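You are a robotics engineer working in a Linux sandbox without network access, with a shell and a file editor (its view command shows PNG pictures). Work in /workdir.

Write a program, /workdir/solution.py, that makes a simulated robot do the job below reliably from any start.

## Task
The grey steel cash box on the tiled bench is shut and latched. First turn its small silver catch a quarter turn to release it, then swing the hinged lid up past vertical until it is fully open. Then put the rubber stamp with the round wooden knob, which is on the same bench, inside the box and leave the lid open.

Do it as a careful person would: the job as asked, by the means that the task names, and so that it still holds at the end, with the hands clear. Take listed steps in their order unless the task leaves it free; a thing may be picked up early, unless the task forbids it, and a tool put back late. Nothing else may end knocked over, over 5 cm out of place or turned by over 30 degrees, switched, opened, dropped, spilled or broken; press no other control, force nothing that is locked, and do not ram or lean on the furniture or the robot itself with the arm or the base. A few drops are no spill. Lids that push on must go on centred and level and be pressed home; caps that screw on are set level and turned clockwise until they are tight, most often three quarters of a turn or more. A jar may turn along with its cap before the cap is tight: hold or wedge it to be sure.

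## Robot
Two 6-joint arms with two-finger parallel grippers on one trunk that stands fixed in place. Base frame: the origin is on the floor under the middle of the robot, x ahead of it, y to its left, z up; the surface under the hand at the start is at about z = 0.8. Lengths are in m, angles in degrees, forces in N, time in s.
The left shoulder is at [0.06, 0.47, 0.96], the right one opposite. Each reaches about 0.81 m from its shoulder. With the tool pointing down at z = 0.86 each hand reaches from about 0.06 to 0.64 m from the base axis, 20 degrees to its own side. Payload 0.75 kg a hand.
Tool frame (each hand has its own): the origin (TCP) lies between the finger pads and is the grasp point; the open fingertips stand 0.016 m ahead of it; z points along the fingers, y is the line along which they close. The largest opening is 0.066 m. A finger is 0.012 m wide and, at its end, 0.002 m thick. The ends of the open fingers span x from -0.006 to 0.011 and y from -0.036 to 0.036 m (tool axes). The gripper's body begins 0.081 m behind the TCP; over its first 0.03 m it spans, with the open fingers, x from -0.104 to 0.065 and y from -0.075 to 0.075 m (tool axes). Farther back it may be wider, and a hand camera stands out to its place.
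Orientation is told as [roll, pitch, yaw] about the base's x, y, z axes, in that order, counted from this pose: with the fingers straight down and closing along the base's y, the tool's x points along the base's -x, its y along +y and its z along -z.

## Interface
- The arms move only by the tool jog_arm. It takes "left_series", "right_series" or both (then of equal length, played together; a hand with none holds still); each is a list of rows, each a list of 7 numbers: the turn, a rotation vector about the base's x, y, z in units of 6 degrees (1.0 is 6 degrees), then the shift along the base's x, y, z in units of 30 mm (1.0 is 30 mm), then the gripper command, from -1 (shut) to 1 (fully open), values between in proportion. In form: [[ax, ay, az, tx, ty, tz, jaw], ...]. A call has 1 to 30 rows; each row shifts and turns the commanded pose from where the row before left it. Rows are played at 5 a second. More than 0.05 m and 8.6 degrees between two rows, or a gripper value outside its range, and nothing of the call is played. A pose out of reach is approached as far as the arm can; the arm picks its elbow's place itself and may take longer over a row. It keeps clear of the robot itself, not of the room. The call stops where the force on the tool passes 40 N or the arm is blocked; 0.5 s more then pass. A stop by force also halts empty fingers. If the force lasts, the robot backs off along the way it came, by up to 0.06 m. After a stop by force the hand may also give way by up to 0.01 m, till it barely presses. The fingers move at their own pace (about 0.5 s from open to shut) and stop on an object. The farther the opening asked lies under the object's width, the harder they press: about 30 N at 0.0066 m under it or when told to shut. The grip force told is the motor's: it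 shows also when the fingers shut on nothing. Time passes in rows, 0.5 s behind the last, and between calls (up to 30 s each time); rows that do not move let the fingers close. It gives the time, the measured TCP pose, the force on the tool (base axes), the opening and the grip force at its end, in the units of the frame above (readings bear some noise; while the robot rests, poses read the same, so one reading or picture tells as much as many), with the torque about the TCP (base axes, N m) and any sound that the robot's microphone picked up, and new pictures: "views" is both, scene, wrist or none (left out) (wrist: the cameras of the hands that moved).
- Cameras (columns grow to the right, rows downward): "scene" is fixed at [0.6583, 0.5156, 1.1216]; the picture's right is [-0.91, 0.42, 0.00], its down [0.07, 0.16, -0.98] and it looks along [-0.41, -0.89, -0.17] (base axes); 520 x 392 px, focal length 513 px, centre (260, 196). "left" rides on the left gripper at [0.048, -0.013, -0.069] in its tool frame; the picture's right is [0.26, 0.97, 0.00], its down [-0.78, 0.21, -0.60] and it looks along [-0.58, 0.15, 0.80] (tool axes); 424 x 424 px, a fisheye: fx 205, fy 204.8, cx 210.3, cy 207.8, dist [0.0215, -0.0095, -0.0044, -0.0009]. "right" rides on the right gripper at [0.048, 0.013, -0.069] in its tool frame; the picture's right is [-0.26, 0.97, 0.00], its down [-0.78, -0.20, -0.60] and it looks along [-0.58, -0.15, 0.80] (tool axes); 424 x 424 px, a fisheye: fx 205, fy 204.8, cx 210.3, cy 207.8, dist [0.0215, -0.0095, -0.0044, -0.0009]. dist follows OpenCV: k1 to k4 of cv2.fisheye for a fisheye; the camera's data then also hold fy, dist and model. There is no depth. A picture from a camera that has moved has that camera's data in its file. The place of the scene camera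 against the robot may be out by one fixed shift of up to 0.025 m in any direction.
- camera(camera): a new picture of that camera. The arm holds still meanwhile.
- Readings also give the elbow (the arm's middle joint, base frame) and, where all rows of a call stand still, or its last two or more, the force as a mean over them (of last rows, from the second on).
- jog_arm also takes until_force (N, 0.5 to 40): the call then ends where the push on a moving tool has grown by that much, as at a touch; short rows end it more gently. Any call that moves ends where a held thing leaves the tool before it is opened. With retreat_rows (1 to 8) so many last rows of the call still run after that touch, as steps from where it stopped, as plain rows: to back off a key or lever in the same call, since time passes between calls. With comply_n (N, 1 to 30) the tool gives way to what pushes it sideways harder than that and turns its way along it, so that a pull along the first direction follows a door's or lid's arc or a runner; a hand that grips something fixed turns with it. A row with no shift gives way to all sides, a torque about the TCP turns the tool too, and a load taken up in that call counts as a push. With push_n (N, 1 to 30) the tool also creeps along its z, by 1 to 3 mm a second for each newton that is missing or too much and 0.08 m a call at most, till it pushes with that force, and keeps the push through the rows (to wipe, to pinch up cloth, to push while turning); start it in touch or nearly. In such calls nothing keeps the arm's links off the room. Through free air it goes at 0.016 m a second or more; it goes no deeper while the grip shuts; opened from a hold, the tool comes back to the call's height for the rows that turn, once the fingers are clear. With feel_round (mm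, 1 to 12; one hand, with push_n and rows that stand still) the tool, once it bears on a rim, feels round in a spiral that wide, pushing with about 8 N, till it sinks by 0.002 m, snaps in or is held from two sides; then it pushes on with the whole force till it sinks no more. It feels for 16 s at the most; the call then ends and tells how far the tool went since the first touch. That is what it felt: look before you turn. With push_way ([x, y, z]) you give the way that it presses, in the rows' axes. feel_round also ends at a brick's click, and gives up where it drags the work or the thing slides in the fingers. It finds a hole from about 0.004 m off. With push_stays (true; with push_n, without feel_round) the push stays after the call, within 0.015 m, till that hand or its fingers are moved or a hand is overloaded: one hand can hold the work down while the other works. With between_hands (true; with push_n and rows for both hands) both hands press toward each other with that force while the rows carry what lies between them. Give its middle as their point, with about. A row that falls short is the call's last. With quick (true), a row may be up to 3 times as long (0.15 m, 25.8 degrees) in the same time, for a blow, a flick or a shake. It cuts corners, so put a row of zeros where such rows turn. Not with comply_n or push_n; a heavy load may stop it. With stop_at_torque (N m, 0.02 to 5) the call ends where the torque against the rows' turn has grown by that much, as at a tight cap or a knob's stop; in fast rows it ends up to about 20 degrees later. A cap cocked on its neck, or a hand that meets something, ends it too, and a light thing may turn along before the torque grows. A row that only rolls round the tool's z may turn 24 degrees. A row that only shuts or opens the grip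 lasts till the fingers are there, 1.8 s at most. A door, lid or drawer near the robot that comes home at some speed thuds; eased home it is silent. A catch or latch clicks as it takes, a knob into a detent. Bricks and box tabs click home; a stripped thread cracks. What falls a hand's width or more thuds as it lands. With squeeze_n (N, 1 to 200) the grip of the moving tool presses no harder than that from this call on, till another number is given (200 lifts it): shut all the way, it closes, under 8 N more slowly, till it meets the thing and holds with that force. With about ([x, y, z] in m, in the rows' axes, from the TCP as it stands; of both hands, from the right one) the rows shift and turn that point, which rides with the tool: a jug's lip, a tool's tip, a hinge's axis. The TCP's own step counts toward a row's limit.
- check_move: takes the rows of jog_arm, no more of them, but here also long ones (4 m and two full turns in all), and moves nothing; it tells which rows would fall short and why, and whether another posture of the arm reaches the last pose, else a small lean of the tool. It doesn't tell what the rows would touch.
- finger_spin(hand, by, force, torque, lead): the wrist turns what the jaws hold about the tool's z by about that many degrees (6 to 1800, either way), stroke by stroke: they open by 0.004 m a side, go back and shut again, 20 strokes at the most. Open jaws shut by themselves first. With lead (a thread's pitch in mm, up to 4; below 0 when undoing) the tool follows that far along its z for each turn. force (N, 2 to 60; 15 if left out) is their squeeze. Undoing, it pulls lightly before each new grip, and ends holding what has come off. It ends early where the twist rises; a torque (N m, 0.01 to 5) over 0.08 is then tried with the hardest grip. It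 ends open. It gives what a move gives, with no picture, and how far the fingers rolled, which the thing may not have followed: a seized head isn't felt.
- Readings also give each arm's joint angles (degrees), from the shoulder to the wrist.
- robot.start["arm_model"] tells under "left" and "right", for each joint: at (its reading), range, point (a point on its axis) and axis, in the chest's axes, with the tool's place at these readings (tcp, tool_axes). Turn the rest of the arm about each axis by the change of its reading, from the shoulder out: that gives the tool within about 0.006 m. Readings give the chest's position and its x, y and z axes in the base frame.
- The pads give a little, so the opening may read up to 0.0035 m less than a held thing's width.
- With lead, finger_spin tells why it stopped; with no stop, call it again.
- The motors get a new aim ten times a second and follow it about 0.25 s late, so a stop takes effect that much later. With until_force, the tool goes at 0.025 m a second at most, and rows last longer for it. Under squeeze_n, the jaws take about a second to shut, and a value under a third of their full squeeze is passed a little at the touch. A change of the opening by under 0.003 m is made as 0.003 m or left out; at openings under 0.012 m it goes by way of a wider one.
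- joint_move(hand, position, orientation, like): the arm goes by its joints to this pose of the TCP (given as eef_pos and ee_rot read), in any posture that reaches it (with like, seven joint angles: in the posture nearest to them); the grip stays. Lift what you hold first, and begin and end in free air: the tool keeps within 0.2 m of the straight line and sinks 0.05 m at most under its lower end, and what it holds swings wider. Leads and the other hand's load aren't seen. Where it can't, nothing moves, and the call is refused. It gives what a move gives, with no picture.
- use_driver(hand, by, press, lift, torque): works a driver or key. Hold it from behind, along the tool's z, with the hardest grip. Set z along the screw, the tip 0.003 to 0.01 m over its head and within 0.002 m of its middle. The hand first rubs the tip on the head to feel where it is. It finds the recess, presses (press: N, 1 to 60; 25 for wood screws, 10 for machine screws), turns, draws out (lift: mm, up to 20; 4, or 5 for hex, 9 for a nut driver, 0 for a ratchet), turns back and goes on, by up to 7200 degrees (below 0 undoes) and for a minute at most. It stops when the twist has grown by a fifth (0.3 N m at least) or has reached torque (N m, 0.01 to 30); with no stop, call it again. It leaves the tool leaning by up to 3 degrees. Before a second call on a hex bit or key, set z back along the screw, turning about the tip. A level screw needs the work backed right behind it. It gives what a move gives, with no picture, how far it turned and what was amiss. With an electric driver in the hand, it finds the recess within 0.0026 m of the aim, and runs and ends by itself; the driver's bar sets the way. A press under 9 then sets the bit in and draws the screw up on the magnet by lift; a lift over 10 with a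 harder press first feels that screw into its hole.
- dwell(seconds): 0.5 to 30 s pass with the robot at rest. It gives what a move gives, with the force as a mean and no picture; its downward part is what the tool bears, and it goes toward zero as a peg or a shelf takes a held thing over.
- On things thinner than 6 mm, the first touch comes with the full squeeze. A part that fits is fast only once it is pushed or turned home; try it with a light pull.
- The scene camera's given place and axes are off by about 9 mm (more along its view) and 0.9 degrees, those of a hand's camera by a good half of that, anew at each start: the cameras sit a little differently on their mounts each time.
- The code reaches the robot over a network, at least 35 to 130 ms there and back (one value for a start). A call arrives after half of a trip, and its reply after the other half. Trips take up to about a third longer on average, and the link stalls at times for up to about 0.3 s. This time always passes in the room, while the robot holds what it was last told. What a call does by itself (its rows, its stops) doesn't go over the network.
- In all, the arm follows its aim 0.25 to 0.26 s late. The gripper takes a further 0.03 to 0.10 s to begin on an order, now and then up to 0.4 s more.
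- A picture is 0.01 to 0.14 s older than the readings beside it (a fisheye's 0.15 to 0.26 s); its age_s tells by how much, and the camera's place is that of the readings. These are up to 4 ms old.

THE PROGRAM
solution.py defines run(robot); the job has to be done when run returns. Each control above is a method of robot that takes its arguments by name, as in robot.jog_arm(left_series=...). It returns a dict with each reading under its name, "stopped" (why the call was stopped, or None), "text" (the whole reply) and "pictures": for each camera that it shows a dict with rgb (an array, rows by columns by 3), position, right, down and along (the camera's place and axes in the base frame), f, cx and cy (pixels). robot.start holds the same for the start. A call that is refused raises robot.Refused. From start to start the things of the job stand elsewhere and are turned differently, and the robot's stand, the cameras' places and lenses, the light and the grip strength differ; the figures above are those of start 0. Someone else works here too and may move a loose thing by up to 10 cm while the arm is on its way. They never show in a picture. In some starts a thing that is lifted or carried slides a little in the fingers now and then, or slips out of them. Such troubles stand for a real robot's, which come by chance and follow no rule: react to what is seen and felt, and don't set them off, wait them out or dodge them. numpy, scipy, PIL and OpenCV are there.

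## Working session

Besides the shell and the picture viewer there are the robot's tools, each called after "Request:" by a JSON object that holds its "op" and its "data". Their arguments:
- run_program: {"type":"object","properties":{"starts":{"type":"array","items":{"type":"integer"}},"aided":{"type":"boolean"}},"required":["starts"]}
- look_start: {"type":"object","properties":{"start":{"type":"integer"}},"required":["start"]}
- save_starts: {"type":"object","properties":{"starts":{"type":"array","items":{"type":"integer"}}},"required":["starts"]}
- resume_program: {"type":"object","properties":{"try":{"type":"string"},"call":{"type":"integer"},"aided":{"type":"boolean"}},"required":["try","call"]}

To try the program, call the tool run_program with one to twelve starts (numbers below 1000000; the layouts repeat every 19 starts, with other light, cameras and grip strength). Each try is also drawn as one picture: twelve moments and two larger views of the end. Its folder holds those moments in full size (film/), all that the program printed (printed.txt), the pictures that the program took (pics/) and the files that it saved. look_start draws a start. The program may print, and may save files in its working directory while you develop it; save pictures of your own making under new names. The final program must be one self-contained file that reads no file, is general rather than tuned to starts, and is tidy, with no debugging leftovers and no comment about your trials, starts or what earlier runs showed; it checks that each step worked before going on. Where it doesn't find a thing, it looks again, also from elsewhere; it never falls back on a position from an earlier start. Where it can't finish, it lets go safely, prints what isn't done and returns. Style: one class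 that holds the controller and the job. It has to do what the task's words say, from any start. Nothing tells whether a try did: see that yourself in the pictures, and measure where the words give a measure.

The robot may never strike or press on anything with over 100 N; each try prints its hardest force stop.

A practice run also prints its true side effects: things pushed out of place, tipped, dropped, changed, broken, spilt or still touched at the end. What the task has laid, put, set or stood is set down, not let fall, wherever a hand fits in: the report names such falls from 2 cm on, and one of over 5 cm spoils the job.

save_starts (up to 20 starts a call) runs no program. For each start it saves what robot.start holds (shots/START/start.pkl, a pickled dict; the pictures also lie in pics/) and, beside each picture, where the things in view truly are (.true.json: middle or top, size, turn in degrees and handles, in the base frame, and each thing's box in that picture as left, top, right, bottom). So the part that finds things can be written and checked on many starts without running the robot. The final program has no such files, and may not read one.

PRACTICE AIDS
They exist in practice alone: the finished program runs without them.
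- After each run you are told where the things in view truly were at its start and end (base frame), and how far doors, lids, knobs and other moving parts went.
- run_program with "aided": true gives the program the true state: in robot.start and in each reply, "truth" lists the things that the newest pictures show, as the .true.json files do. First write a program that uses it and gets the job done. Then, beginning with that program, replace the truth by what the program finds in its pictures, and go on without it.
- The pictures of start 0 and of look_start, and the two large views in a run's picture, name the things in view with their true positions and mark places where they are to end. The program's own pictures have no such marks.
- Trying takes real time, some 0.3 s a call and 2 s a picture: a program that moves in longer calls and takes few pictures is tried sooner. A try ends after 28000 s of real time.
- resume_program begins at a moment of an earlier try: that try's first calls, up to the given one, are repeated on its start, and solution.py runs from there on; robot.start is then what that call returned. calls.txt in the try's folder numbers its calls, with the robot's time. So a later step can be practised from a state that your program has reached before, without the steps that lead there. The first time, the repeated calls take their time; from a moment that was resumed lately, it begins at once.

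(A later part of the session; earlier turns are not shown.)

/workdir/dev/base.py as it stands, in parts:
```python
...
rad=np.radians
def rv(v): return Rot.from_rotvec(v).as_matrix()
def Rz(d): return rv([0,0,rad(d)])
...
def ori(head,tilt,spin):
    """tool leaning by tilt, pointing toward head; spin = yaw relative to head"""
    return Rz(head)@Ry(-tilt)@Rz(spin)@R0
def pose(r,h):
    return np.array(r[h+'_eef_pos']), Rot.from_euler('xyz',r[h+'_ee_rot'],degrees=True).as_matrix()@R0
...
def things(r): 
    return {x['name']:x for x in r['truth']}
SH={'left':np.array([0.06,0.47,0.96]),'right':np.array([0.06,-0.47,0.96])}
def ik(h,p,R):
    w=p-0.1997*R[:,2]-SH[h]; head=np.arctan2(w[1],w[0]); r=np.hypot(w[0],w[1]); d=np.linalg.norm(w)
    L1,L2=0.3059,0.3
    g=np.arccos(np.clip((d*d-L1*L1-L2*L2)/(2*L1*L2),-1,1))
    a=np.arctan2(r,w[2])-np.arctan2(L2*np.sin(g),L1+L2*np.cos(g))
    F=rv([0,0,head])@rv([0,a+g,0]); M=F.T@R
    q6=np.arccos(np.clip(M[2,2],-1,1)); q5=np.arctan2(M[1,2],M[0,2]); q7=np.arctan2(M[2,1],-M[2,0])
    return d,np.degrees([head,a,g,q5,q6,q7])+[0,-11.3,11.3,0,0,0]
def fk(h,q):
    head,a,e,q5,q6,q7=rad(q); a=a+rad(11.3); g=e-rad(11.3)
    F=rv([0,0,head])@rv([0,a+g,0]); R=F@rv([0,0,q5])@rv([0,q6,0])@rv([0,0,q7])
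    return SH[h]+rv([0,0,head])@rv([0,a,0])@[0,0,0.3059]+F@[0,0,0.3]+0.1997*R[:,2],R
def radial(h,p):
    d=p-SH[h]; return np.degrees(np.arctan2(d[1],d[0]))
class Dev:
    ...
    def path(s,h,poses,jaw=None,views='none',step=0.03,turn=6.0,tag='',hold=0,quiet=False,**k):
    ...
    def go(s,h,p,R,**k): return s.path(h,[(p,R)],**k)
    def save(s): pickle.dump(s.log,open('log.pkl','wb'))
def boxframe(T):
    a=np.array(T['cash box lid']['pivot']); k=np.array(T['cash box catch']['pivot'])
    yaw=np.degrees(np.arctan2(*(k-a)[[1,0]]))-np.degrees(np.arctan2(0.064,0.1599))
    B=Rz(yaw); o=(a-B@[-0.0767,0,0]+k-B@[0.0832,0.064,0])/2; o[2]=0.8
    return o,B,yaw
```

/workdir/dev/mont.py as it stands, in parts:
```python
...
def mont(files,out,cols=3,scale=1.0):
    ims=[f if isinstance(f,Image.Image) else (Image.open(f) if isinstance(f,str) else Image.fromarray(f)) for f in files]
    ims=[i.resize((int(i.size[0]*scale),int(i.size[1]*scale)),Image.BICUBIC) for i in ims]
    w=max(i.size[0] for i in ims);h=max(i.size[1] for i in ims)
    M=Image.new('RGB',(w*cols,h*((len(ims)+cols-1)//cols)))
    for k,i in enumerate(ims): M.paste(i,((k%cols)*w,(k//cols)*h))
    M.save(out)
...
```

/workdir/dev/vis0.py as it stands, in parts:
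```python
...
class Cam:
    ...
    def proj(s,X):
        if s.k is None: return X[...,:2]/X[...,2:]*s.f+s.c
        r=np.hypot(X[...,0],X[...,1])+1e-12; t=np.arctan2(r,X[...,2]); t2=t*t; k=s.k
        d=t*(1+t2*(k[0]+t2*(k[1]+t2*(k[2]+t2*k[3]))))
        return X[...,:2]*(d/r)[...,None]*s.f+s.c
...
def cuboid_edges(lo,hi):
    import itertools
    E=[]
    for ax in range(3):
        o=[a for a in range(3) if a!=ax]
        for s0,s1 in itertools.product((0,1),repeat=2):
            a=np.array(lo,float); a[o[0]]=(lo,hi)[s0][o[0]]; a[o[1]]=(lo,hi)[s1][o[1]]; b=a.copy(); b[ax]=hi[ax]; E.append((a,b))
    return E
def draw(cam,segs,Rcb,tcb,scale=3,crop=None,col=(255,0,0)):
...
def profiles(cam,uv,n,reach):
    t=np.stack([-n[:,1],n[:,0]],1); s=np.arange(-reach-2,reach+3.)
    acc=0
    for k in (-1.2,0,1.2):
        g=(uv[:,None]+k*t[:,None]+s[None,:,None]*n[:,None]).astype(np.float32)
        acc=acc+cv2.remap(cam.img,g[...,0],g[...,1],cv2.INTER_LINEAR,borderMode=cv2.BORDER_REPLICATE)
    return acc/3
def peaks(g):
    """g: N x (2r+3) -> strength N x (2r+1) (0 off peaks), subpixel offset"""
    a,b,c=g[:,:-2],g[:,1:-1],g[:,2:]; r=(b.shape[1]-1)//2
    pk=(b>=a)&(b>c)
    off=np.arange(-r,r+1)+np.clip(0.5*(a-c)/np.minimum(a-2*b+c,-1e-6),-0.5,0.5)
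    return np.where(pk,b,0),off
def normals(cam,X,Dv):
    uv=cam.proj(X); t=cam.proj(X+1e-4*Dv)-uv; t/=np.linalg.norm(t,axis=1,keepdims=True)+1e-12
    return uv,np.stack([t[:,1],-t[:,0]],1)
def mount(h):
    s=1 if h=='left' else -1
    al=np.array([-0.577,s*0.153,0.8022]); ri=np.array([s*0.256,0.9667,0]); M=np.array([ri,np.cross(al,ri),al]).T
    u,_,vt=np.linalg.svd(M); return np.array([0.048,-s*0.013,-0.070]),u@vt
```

View /workdir/pics/a.png

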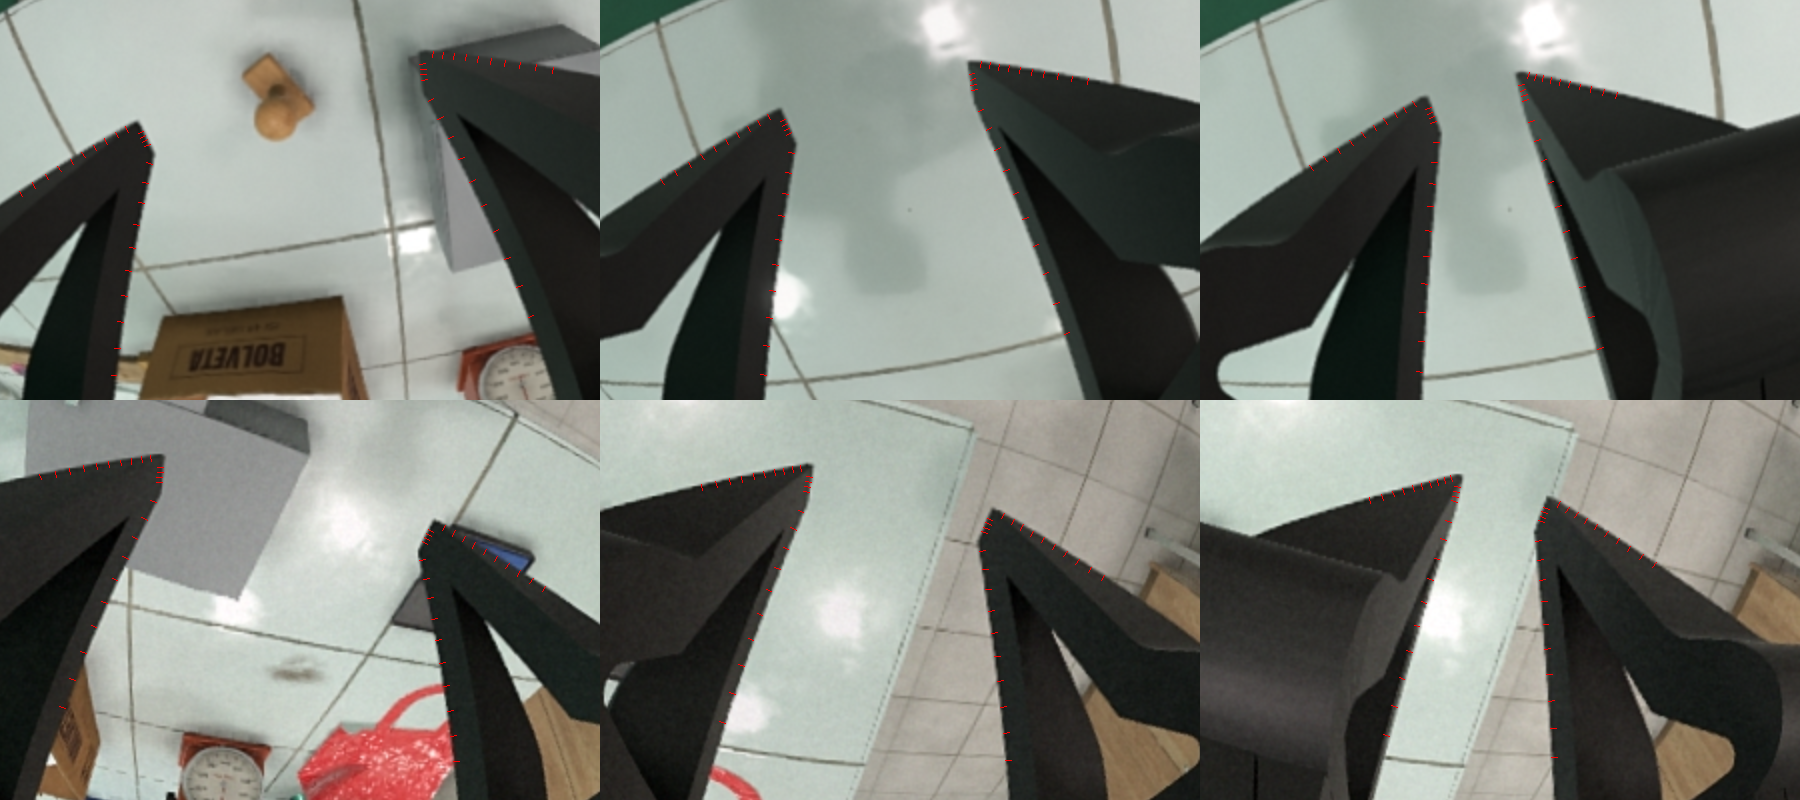

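```bash
cd /workdir; cat > dev/boxcal.py <<'EOF'
import sys,glob; sys.path.insert(0,'/workdir/dev')
from vis0 import *; from mont import *; from truth import start
P,E=pickle.load(open('dev/fingercal.pkl','rb'))
def finger_mask(cam,h,e,gap):
    p,R=mount(h); R=rv(e[3:])@R; m=np.zeros(cam.rgb.shape[:2],np.uint8)
    for sg in (1,-1):
        g=gap/2
        def sec(t): return [[0.0076+0.203*t,g+0.002+0.43*min(t,0.05),0.016-t],[0.0076+0.203*t,g+0.1*t,0.016-t],[-0.002-0.36*t,g+0.1*t,0.016-t],[-0.002-0.36*t,g+0.002+0.43*min(t,0.05),0.016-t]]
        ts=np.linspace(0,0.09,19)
        for a,b in zip(ts,ts[1:]):
            X=np.array(sec(a)+sec(b))
            if a>=0.05: X[X[:,0]>0,0]=0.031
            X=X*[1,sg,1]; X=(X[:,None]+X[None])/2
            uv=cam.proj((X.reshape(-1,3)-p-e[:3])@R)
            cv2.fillConvexPoly(m,cv2.convexHull(uv.round().astype(np.int32)),1)
    yy,xx=np.mgrid[:424,:424]; m[np.hypot(xx-cam.c[0],yy-cam.c[1])>212]=1; m[:2]=m[-2:]=1; m[:,:2]=m[:,-2:]=1
    return cv2.dilate(m,np.ones((7,7),np.uint8))>0
names='a b H tab_u tab_v tab_z to_u0 to_u1 to_v to_z kv w_u0 w_u1 w_v w_z'.split()
G=np.array([.075,.1,.0665,.090,.025,.064,.056,.090,.005,.0705,.064,.066,.090,.002,.083])
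def cuboids(G):
    a,b,H,tu,tv,tz,t0,t1,tw,toz,kv,w0,w1,wv,wz=G
    return [([-a,-b,0],[a,b,H]),([a,-tv,tz-.003],[tu,tv,tz]),([t0,kv-tw,toz-.003],[t1,kv+tw,toz]),([w0,kv-wv,toz],[w1,kv+wv,wz]),([a,kv-.008,.045],[a+.015,kv+.008,.06])]
def samples(G):
    X=[];D=[];I=[]
    for ci,(lo,hi) in enumerate(cuboids(G)[:4]):
        for ei,(a,b) in enumerate(cuboid_edges(lo,hi)):
            if ci>0 and not(a[2]==hi[2] and b[2]==hi[2]) and not (ci==3 and a[2]!=b[2]): continue
            if ci==1 and a[0]==b[0]==lo[0]: continue
            n=[(24,30,8),(4,10,1),(8,3,1),(6,1,3)][ci][ei//4]
            t=(np.arange(n)+.5)/n; X.append(a+t[:,None]*(b-a)); D.append(np.tile((b-a)/np.linalg.norm(b-a),(n,1))); I+=[ci*12+ei]*n
    return np.concatenate(X),np.concatenate(D),np.array(I)
def visible(X,eye,cub):
    d=eye-X; ok=np.ones(len(X),bool)
    for lo,hi in cub:
        t0=(np.array(lo)+2e-4-X)/d; t1=(np.array(hi)-2e-4-X)/d
        ok&=~(np.minimum(t0,t1).max(1).clip(0)<np.maximum(t0,t1).min(1))
    return ok
class Shot: pass
shots=[]
for f in sorted(glob.glob('runs/00[34]_start*/log.pkl')):
    s=int(f.split('start')[1].split('/')[0]); L=pickle.load(open(f,'rb'))
    for r in L[1:]:
        for h,p in r['pictures'].items():
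            if h=='scene' or r.get('tag') in('park','stamp') or h+'_eef_pos' not in r or r[h+'_finger_gap']<0.02: continue
            T=things(r)
            if 'cash box catch' not in T or 'cash box lid' not in T: continue
            S=Shot(); S.s=s; S.h=h; S.cam=Cam(p); S.e=E[(s,h)]; S.r=r; S.o,S.B,S.yaw=boxframe(T)
            S.p,S.R=pose(r,h); mp,mR=mount(h); S.mp=mp+S.e[:3]; S.mR=rv(S.e[3:])@mR
            S.mask=finger_mask(S.cam,h,S.e,r[h+'_finger_gap']); S.x=np.zeros(6); shots.append(S)
def tf(S,x):
    R=rv(x[3:])@S.R; Rc=R@S.mR; pc=S.p+x[:3]+R@S.mp
    return Rc.T@S.B,Rc.T@(S.o-pc)
def match(S,G,reach,sig,only_main):
    X,D,I=samples(G); A,t=tf(S,S.x); ok=visible(X,-A.T@t,cuboids(G))
    uv,n=normals(S.cam,X@A.T+t,D@A.T); ij=uv.round().astype(int).clip(0,423); ok&=~S.mask[ij[:,1],ij[:,0]]
    if only_main: ok&=I<12
    pr=profiles(S.cam,uv,n,reach); g=np.linalg.norm(pr[:,2:]-pr[:,:-2],axis=2)/2/1.73
    st,off=peaks(g); w=np.minimum(st,12+0.2*st)*np.exp(-off**2/2/sig**2); j=w.argmax(1); i=np.arange(len(j))
    q=uv+off[i,j][:,None]*n; ij=q.round().astype(int).clip(0,423); ok&=~S.mask[ij[:,1],ij[:,0]]
    return q,n,ok*np.clip(st[i,j]/8,0,1)**2
def res(S,x,G,M):
    X,_,_=samples(G) if not isinstance(G,tuple) else G; A,t=tf(S,x); return ((S.cam.proj(X@A.T+t)-M[0])*M[1]).sum(1)
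prior=np.array([.008]*3+[.06]*3)
def fit(S,G,sched):
    SG=samples(G)
    for reach,sig,om in sched:
        M=match(S,G,reach,sig,om)
        for it in range(4):
            r=res(S,S.x,SG,M); J=np.stack([(res(S,S.x+1e-6*d,SG,M)-r)/1e-6 for d in np.eye(6)],1); w=M[2]/(1+(r/(0.3*sig))**2)/max(1,sig/2)**2
            S.x=S.x-np.linalg.solve(J.T@(J*w[:,None])+np.diag(prior**-2),J.T@(w*r)+S.x/prior**2)
    return np.sum(M[2]*(abs(r)<1))/max(1,np.sum(M[2]>0))
for S in shots: S.q=fit(S,G,[(24,16,1),(16,10,1),(10,6,1),(6,4,1),(4,2,1),(3,2,1)])
good=[S for S in shots if S.q>0.5]; print(len(shots),len(good))
for reach,sig in((4,3),(3,2),(3,1.5),(2,1.5)):
    Ms=[match(S,G,reach,sig,0) for S in good]
    for it in range(3):
        Hs=np.diag(np.ones(len(G))/.003**2); Hs[1,1]=1e12; bs=np.zeros(len(G)); st=[]; SG=samples(G); SGd=[samples(G+1e-6*d) for d in np.eye(len(G))]
        for S,M in zip(good,Ms):
            r=res(S,S.x,SG,M); J=np.stack([(res(S,S.x+1e-6*d,SG,M)-r)/1e-6 for d in np.eye(6)],1); K=np.stack([(res(S,S.x,g,M)-r)/1e-6 for g in SGd],1)
            w=M[2]/(1+(r/0.6)**2); Hx=np.linalg.inv(J.T@(J*w[:,None])+np.diag(prior**-2)); C=K.T@(J*w[:,None]); bx=J.T@(w*r)+S.x/prior**2
            Hs+=K.T@(K*w[:,None])-C@Hx@C.T; bs+=K.T@(w*r)-C@Hx@bx; st.append((Hx,C,bx))
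        dG=-np.linalg.solve(Hs,bs); G=G+dG
        for S,(Hx,C,bx) in zip(good,st): S.x=S.x-Hx@(bx+C.T@dG)
    print(dict(zip(names,(G*1000).round(1).tolist())))
for S in shots:
    S.q=fit(S,G,[(4,2,0),(3,2,0)])
    print(S.s,S.h[0],S.r.get('tag'),round(S.q,2),(S.x[:3]*1000).round(1),np.degrees(S.x[3:]).round(1),'tool',np.degrees(S.R.T@S.x[3:]).round(1),np.round(S.r[S.h+'_joint angles']).astype(int)[[0,1,3,4,5,6]])
ims=[]
for S in shots[3::6][:8]:
    A,t=tf(S,S.x); c=S.cam.proj(A@[.08,.04,.06]+t)
    im=draw(S.cam,sum([cuboid_edges(*c) for c in cuboids(G)],[]),A,t,4,(c[0]-55,c[1]-55,c[0]+55,c[1]+55)); ims.append(im)
mont(ims,'pics/a.png',4,1)
EOF
time python3 dev/boxcal.py
```

```text
49 47
{'a': 74.6, 'b': 100.0, 'H': 67.1, 'tab_u': 92.4, 'tab_v': 24.8, 'tab_z': 66.4, 'to_u0': 56.3, 'to_u1': 90.7, 'to_v': 4.8, 'to_z': 71.0, 'kv': 64.0, 'w_u0': 66.0, 'w_u1': 90.5, 'w_v': 1.9, 'w_z': 84.0}
{'a': 74.5, 'b': 100.0, 'H': 67.2, 'tab_u': 92.7, 'tab_v': 24.7, 'tab_z': 67.0, 'to_u0': 56.2, 'to_u1': 91.2, 'to_v': 4.8, 'to_z': 71.1, 'kv': 64.0, 'w_u0': 66.9, 'w_u1': 90.7, 'w_v': 1.8, 'w_z': 84.3}
{'a': 74.5, 'b': 100.0, 'H': 67.2, 'tab_u': 92.7, 'tab_v': 24.7, 'tab_z': 67.1, 'to_u0': 56.2, 'to_u1': 91.5, 'to_v': 4.8, 'to_z': 71.0, 'kv': 64.0, 'w_u0': 68.2, 'w_u1': 90.8, 'w_v': 1.8, 'w_z': 84.3}
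{'a': 74.5, 'b': 100.0, 'H': 67.3, 'tab_u': 92.7, 'tab_v': 24.6, 'tab_z': 67.2, 'to_u0': 56.2, 'to_u1': 91.5, 'to_v': 4.7, 'to_z': 71.1, 'kv': 64.0, 'w_u0': 68.4, 'w_u1': 90.8, 'w_v': 1.8, 'w_z': 84.3}
0 l None 0.89 [-8.6  5.5  6.4] [-1.   2.  -0.4] tool [1.  2.  0.5] [ 56  41  38   0 101  56]
0 l None 0.85 [-2.2  5.8  8.3] [-1.3  1.9 -0.5] tool [1.3 1.9 0.5] [ 57  56  16   0 108  57]
0 l None 0.83 [-1.   2.3  3. ] [-1.6  1.8  0.7] tool [ 2.1  1.3 -0.6] [57 54 29  0 99 38]
0 l None 0.8 [-0.9  2.4  1. ] [-1.5  2.  -0.4] tool [2.  1.4 0.5] [57 54 29  0 99 38]
0 l None 0.83 [-0.5  1.8  1.3] [-1.3  1.9 -1.1] tool [-1.3  1.9  1.1] [ 57  53  27  -1 101 126]
0 l None 0.8 [-1.1  2.   1.6] [-1.4  2.1  1.5] tool [ 1.8 -1.9 -1.4] [ 53  38  57   1  88 -47]
0 l None 0.94 [ 1.  7. -3.] [0.2 2.5 0.1] tool [ 0.5  2.4 -0.4] [ 67  18  95 -33  48  66]
1 l survey 0.77 [ 3.6 -3.6 -1.6] [-0.6  2.3  0.3] tool [ 1.7  0.9 -1.3] [ 50  -5 101   1  56  -1]
1 l box 0.68 [4.8 7.4 6.6] [-0.9  2.6 -0.2] tool [ 2.4  0.6 -1.3] [58 12 89  2 44 -2]
1 l catch 0.8 [-0.2  1.1  1.2] [-1.9  0.9 -0.1] tool [ 0.9 -1.9  0.1] [ 60  32  60   1  89 -30]
1 l catch 0.82 [-1.4  0.1  2.4] [-1.4  0.6 -0.1] tool [ 0.5 -1.4  0.2] [ 60  33  66   1  81 -31]
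1 l catch 0.66 [-1.4  0.1  2. ] [-1.3  0.3 -0.4] tool [ 1.1 -0.7  0.4] [60 33 67  1 80 14]
1 l catch 0.79 [-2.  -0.6  3. ] [-0.7  0.3 -0.4] tool [0.7 0.3 0.4] [60 33 68  0 79 59]
1 l up 0.76 [ 4.  -1.5  4.7] [-0.3  4.8 -0.2] tool [0.3 4.8 0.3] [60 33 61  0 88 60]
10 l survey 0.77 [-2.1 -3.2  0.9] [ 1.5 -2.3  0.1] tool [-2.4 -0.3  1.2] [ 50  -5 101   1  55  -1]
10 l box 0.64 [-0.4  0.8  8.1] [ 1.3 -0.7 -2.6] tool [0.3 0.6 2.9] [47  7 96  1 43 -1]
10 l catch 0.75 [ 0.3 -1.  -0. ] [ 0.4 -2.6 -1.1] tool [-2.6 -0.   1.1] [ 48  27  69   1  85 -32]
10 l catch 0.66 [-0.5 -2.1  0. ] [ 0.7 -2.8 -1.2] tool [-2.9  0.3  1.3] [ 48  28  74   1  78 -32]
10 l catch 0.66 [-0.1 -1.8  0.3] [ 0.7 -2.4 -1.5] tool [-2.  -1.5  1.6] [48 28 76  1 76 12]
10 l catch 0.71 [-1.3 -2.6  1.2] [ 1.  -2.6 -1.8] tool [-0.6 -2.7  1.8] [48 28 76  0 76 58]
10 l up 0.69 [ 8.7  0.4 -0.8] [-0.9  3.8 -1.3] tool [0.2 3.8 1.4] [48 28 69  0 84 58]
2 r survey 0.86 [-2.8  0.9  2.8] [-0.7 -1.5 -0.1] tool [ 1.5 -0.4 -0.7] [ 50  -5 101   1  55  -1]
2 r box 0.81 [-8.6 -4.7  5.2] [-0.3 -1.8  1.1] tool [ 0.7 -0.9 -1.8] [50 18 80  2 47 -1]
2 r catch 0.83 [-2.2  2.3  0.9] [-0.1 -2.2  0.9] tool [ 1.4 -1.6 -1. ] [46 38 50  1 88  7]
2 r catch 0.81 [-1.8  1.8  0.9] [-0.2 -2.   1. ] tool [ 1.3 -1.4 -1.2] [46 39 56  1 81  7]
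2 r catch 0.78 [-1.5  1.4  0.3] [-0.2 -1.9  1.3] tool [ 1.8 -0.1 -1.4] [ 46  40  55   1  82 -38]
2 r catch 0.78 [-1.7  1.2  0.3] [-0.2 -1.8  1.1] tool [ 1.3  1.2 -1.2] [ 46  41  54   1  83 -82]
2 r up 0.67 [-0.1  1.5 -0.2] [ 0.  -1.1  0.5] tool [ 0.9  0.7 -0.6] [ 46  42  44   1  93 -82]
3 l survey 0.76 [-3.   4.5  2.5] [-0.4  2.4  0.4] tool [ 1.7  1.2 -1.3] [ 51  -5 101   1  55  -1]
3 l box 0.8 [-12.7   4.9   6.8] [-0.7  0.8 -1.8] tool [1.9 0.2 0.9] [40 13 89  2 44 -2]
3 l catch 0.84 [-0.   4.3  3.1] [-2.   1.8 -1.8] tool [-2.1 -2.2  0.9] [  50   34   61    0   68 -127]
3 l catch 0.78 [-0.6  6.   2.9] [-2.8  1.2 -1.2] tool [-2.9 -1.6  0.3] [  50   38   61    0   64 -127]
3 l catch 0.8 [0.2 4.9 1.8] [-2.6  1.4 -1.3] tool [-0.8 -3.1  0.4] [ 50  38  61   1  62 -83]
3 l catch 0.7 [0.2 4.5 1.9] [-1.6  1.3 -2.2] tool [ 1.9 -1.9  1.5] [ 50  38  62   1  61 -38]
3 l up 0.86 [-1.1  4.7  2.7] [-2.3  1.5 -1.6] tool [ 1.9 -2.4  0.9] [ 50  39  55   1  70 -38]
5 l survey 0.75 [-2.   5.5  5.1] [-1.9  2.1  2.9] tool [ 1.1 -0.2 -3.9] [ 50  -5 102   1  54  -1]
5 l box 0.7 [-10.1  -3.3  10.2] [-1.4  0.8  1.1] tool [ 0.7 -0.3 -1.8] [ 41  -1 106   1  41  -1]
5 l catch 0.85 [-1.9 -0.1  3.8] [-2.1 -0.   2.1] tool [-0.9 -1.2 -2.5] [ 43  32  67   2  54 -52]
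5 l catch 0.4 [ 1.5 -2.1 -5.4] [-0.9 -0.5 -0.8] tool [-0.3 -1.1  0.6] [ 43  39  64   1  51 -52]
5 l catch 0.37 [0.1 1.3 3.3] [-3.4  0.8  1.6] tool [ 1.8 -2.  -2.8] [43 39 64  1 50 -7]
5 l catch 0.66 [-1.8  0.5  5.2] [-2.5 -1.2  1.4] tool [ 1.8 -1.8 -1.7] [43 39 64  0 49 39]
5 l up 0.8 [ 1.4 -0.7  2.8] [-0.9  2.7  1.8] tool [ 0.3  2.  -2.7] [43 39 58  0 57 39]
7 r survey 0.87 [ 0.1 -0.9  3.6] [-3.8 -4.4  4.6] tool [ 2.7  0.2 -6.9] [ 50  -6 102   0  54   0]
7 r box 0.87 [ 0.  3. 13.] [-4.  -4.5  5.8] tool [ 1.8  0.4 -8.2] [ 51  -6 114   1  39  -1]
7 r catch 0.81 [ 0.2  0.1 -0.5] [-2.3 -3.2  6.6] tool [ 3.8  1.  -6.6] [ 41  18  83   1  79 -27]
7 r catch 0.73 [0.9 0.6 0.2] [-2.2 -2.9  7. ] tool [ 3.5  1.  -7. ] [ 41  20  88   1  72 -27]
7 r catch 0.84 [ 1.1  0.1 -0.3] [-2.2 -2.9  7. ] tool [ 1.7  3.3 -6.9] [ 41  21  88   1  72 -72]
7 r catch 0.76 [ 1.3  0.9 -0.8] [-2.3 -2.8  6.7] tool [-1.2  3.6 -6.6] [  41   21   87    0   73 -117]
7 r up 0.72 [ 1.6  0.6 -1.3] [-2.3 -2.8  6.4] tool [-1.3  3.7 -6.1] [  41   21   81    0   82 -117]
real	0m3.589s
user	0m3.530s
sys	0m0.222s
```

View /workdir/pics/a.png

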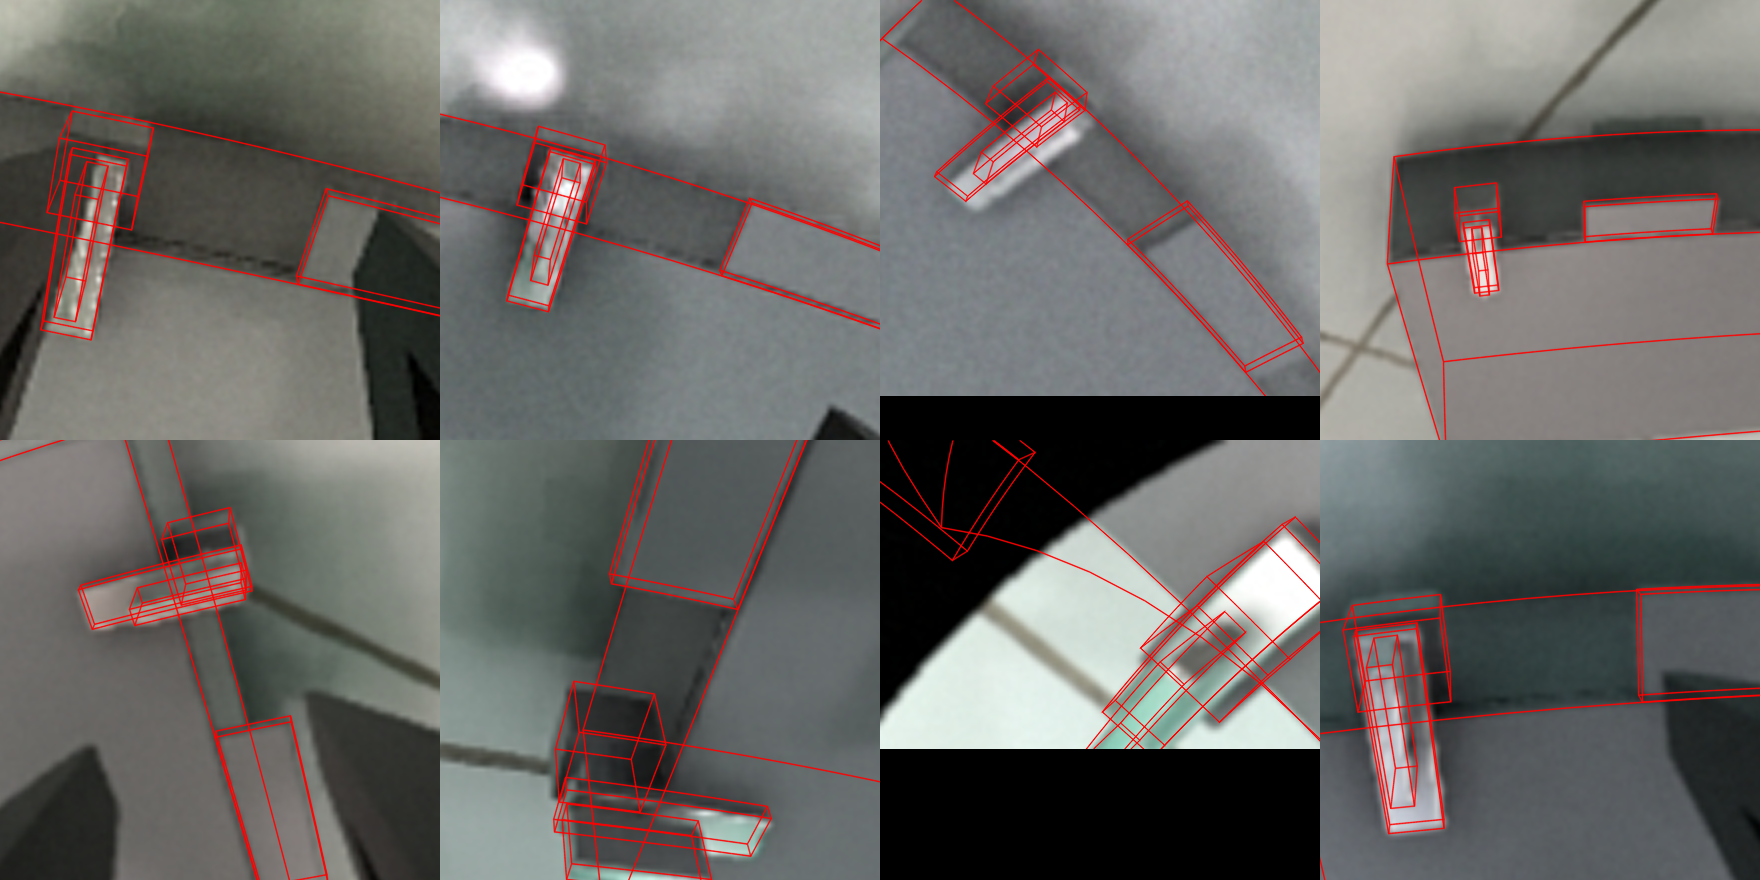

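```bash
cd /workdir; cat >> dev/boxcal.py <<'EOF'
ims=[]
for S in [S for S in shots if S.r.get('tag')=='up'][:3]+[S for S in shots if S.s==5][3:6]:
    A,t=tf(S,S.x); im=draw(S.cam,sum([cuboid_edges(*c) for c in cuboids(G)],[]),A,t,1.4)
    m=cv2.resize(S.mask.astype(np.uint8),im.shape[:2]); cv2.drawContours(im,cv2.findContours(m,cv2.RETR_LIST,cv2.CHAIN_APPROX_NONE)[0],-1,(0,255,0),1); ims.append(im)
mont(ims,'pics/a.png',3,1)
EOF
python3 dev/boxcal.py >/dev/null
```

```text
(no output)
```

View /workdir/pics/a.png

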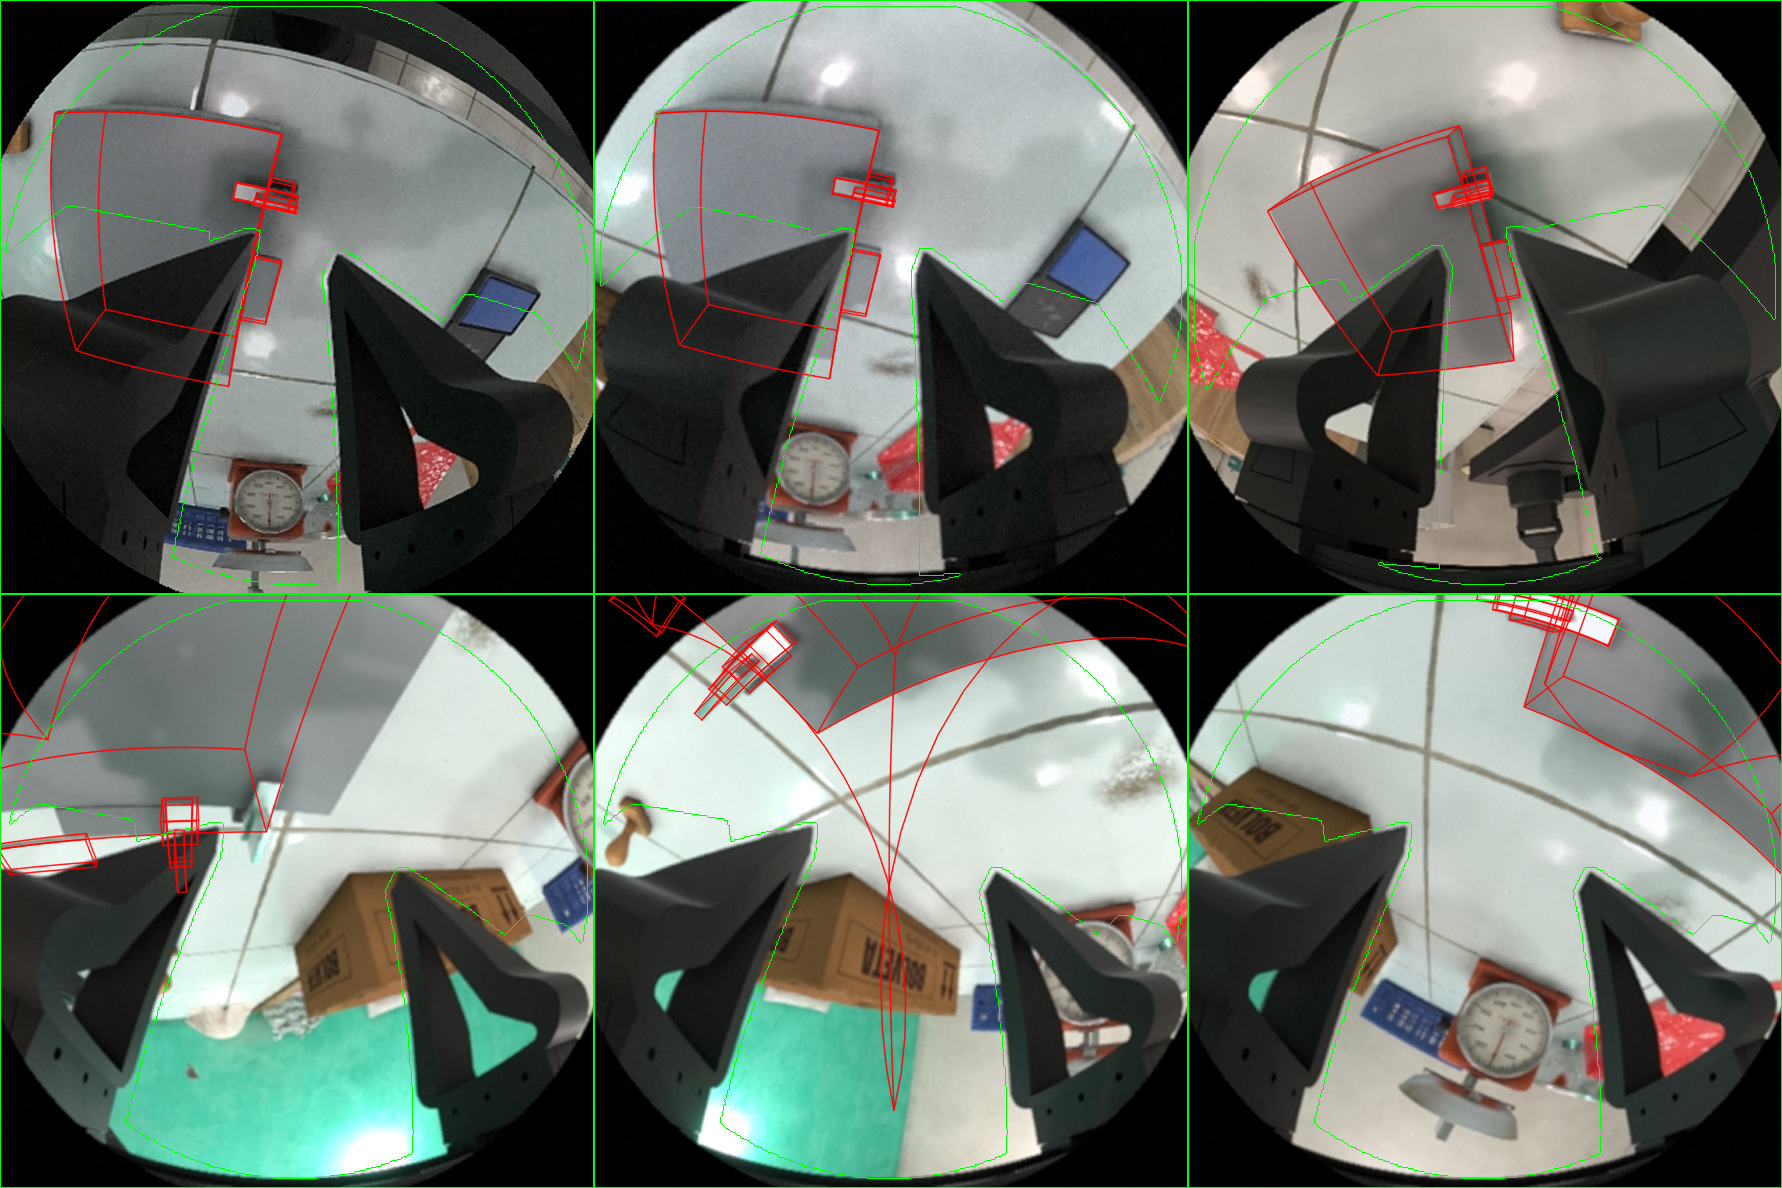

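```bash
cd /workdir; cat > dev/dev2.py <<'EOF'
W=np.array([0.15,1.3,0.45,0.25,0.35,0.3])
OUT=open('out.txt','w')
def say(*a): print(*a,file=OUT,flush=True)
def wrap(a): return (a+180)%360-180
class Dev2(Dev):
    def __init__(s,robot):
        super().__init__(robot); s.c={h:np.zeros(6) for h in SH}
    def q(s,h): return ik(h,*pose(s.r,h))[1]
    def follow(s,h,poses,tag='',jaw=None,step=0.02,turn=6,**k):
        q0=s.q(h); prev=q0; lag=wrap(ik(h,*s.cmd[h])[1]-q0); cmds=[]; sg=np.zeros(6)
        for p,R in poses:
            q=ik(h,np.array(p),R)[1]; d=wrap(q-prev); mv=abs(d)>0.06
            lag=np.where(mv,s.c[h]+np.sign(d)*W,lag); sg=np.where(mv,np.sign(d),sg); cmds.append(fk(h,q+lag)); prev=q
        r=s.path(h,cmds,jaw=jaw,step=step,turn=turn,quiet=True,tag=tag,**k)
        q1=s.q(h); moved=wrap(q1-q0); lag=wrap(ik(h,*s.cmd[h])[1]-q1)
        s.c[h]=np.where((abs(moved)>0.3)&(sg!=0),lag-sg*W,np.clip(s.c[h],lag-W*1.6,lag+W*1.6))
        pm,Rm=pose(r,h); T=things(r) if 'truth' in r else {}
        say(tag,'err',((pm-p)*1000).round(1),np.degrees(Rot.from_matrix(Rm@R.T).as_rotvec()).round(1),'qe',wrap(q1-q).round(2),'c',s.c[h].round(1),r['stopped'] or '','F',r[h+'_contact_force'],r[h+'_ft_torque'],'gap',r[h+'_finger_gap'],r[h+'_grip_force'],
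            [T[n]['now'] for n in('cash box catch','cash box lid') if n in T],T.get('cash box',{}).get('centre'),T.get('cash box',{}).get('yaw'),[l for l in r['text'].split('\n') if not l.startswith(('left_','right_','time_s','chest','left joints','right joints'))] or '')
        return r
    def line(s,h,p,R,**k):
        p0,Ra=pose(s.r,h); w=Rot.from_matrix(R@Ra.T).as_rotvec(); n=int(max(1,np.ceil(np.linalg.norm(p-p0)/0.03),np.ceil(np.linalg.norm(w)/0.1)))
        return s.follow(h,[(p0+(p-p0)*t,rv(w*t)@Ra) for t in np.arange(1,n+1)/n],**k)
    def settle(s,h,p,R,tol=0.001,n=4,tag='',**k):
        for i in range(n):
            s.line(h,p,R,tag=tag+str(i),hold=1,**k)
            if np.linalg.norm(pose(s.r,h)[0]-p)<tol: break
    def look(s,h,both=False):
        return s.path(h,[],hold=1,views='both' if both else 'wrist',quiet=True)
def tilt_for(h,p,dmax=0.57):
    for t in range(0,80,2):
        if ik(h,p,ori(radial(h,p),t,0))[0]<=dmax: return t
    return 80
def turn_catch(D,h,o,B,yaw):
    k=o+B@[0.083,0.064,0.0775]
    hd=radial(h,k); t=tilt_for(h,k+[0,0,0.03])
    sp=(yaw-hd+45+90)%180-90-45
    R=ori(hd,t,sp); z=R[:,2]; tcp=k-0.012*z
    D.line(h,tcp-0.08*z,R,tag='above')
    D.settle(h,tcp-0.03*z,R,tag='pre',jaw=-0.3); D.look(h)
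    D.settle(h,tcp,R,tag='down'); D.look(h,True)
    D.path(h,[],jaw=-1,hold=6,squeeze_n=15,quiet=True); D.look(h)
    for a in range(15,106,15):
        p,Rc=D.cmd[h]; D.path(h,[(p,Rc@Rz(-15))],quiet=True,views='wrist',turn=4)
        T=things(D.r); r=D.r
        say('turn',a,np.degrees(Rot.from_matrix(pose(r,h)[1]@R.T).as_rotvec()).round(1),r[h+'_ft_torque'],r[h+'_contact_force'],r[h+'_finger_gap'],r[h+'_grip_force'],T['cash box catch']['now'],T['cash box']['centre'],T['cash box']['yaw'],r['text'].split('\n')[-1])
        if T['cash box catch']['now']>88: break
    D.path(h,[],jaw=-0.4,hold=4,quiet=True)
    p,R=pose(D.r,h); D.line(h,p-0.06*z,R,tag='off',jaw=-0.4); D.look(h,True)
def frame(t,n):
    t=t/np.linalg.norm(t); y=n-t*(n@t); y/=np.linalg.norm(y); return np.array([np.cross(y,t),y,t]).T
EOF
cat > dev/e5.py <<'EOF'
def run(robot):
    D=Dev2(robot); T=things(robot.start); o,B,yaw=boxframe(T); h='left'
    D.go('right',[0.28,-0.36,1.1],ori(25,0,0),quiet=True)
    turn_catch(D,h,o,B,yaw)
    o,B,yaw=boxframe(things(D.r))
    hinge=np.array([-0.0767,0,0.063])
    def lidpose(th,beta,depth,gap=0.03,below=0.0):
        l=np.array([np.cos(rad(th)),0,np.sin(rad(th))]); n=np.array([-l[2],0,l[0]])
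        R=frame(B@[-np.cos(rad(beta)),0,-np.sin(rad(beta))],B@n); up=R[:,1]
        if (R[:,0]@(B@[0,1,0]))<0: R=R@Rz(180)
        tip=o+B@(hinge+l*(0.1694-depth)-n*below)
        return tip+up*gap/2-0.016*R[:,2],R
    p,R=lidpose(0,35,0.011,below=0.012); say(ik(h,p,R))
    D.line(h,p-0.05*R[:,2]+[0,0,0.07],R,tag='over',jaw=-0.09)
    D.settle(h,p-0.03*R[:,2],R,tag='prelid'); D.look(h,True)
    D.settle(h,p,R,tag='in'); D.look(h,True)
    for th in (4,8,12,20,30,45,60,75,85,92,100):
        beta=35+th*0.35
        D.line(h,*lidpose(th,beta,0.011+min(th,20)*0.0005,below=max(0,0.012*(1-th/35))),tag=f'lid{th}',views='wrist')
    p,R=pose(D.r,h); D.line(h,p-0.05*R[:,2],R,tag='off',jaw=0.5); D.look(h,True)
    D.save()
EOF
cat dev/base.py dev/dev2.py dev/e5.py > solution.py
```

```text
(no output)
```

Request:
{"op": "run_program", "data": {"starts": [10], "aided": true}}

```text
start 10: the program ran to its end; ended at 105 s after 51 calls; force stops 0; side effects: cash box was pushed out of place; picture: runs/007_start10/film.png
truly, at the start (base frame, m): cash box catch middle [0.383, 0.099, 0.873], turned to -0.0 degrees (shut 0.0, open 90.0); cash box lid middle [0.459, 0.037, 0.865], turned to -0.0 degrees (shut 0.0, open 100.0); rubber stamp middle [0.344, -0.166, 0.839], turned 144.0 degrees; cash box middle [0.458, 0.04, 0.834], turned 100.0 degrees; ink pad middle [0.41, 0.35, 0.808], turned -90.0 degrees
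truly, at the end (base frame, m): cash box catch middle [0.397, 0.071, 0.873], turned to 0.0 degrees (shut 0.0, open 90.0); cash box lid middle [0.484, 0.115, 0.865], turned to -0.0 degrees (shut 0.0, open 100.0); rubber stamp middle [0.344, -0.166, 0.839], turned 144.0 degrees; cash box middle [0.48, 0.116, 0.834], turned 166.0 degrees
truly, parts that move: cash box catch turns from 0 (shut) to 90 (open) degrees: -0 at the start, -0 to 0.4 on the way, 0 at the end; cash box lid turns from 0 (shut) to 100 (open) degrees: -0 at the start, -0 to -0 on the way, -0 at the end
```

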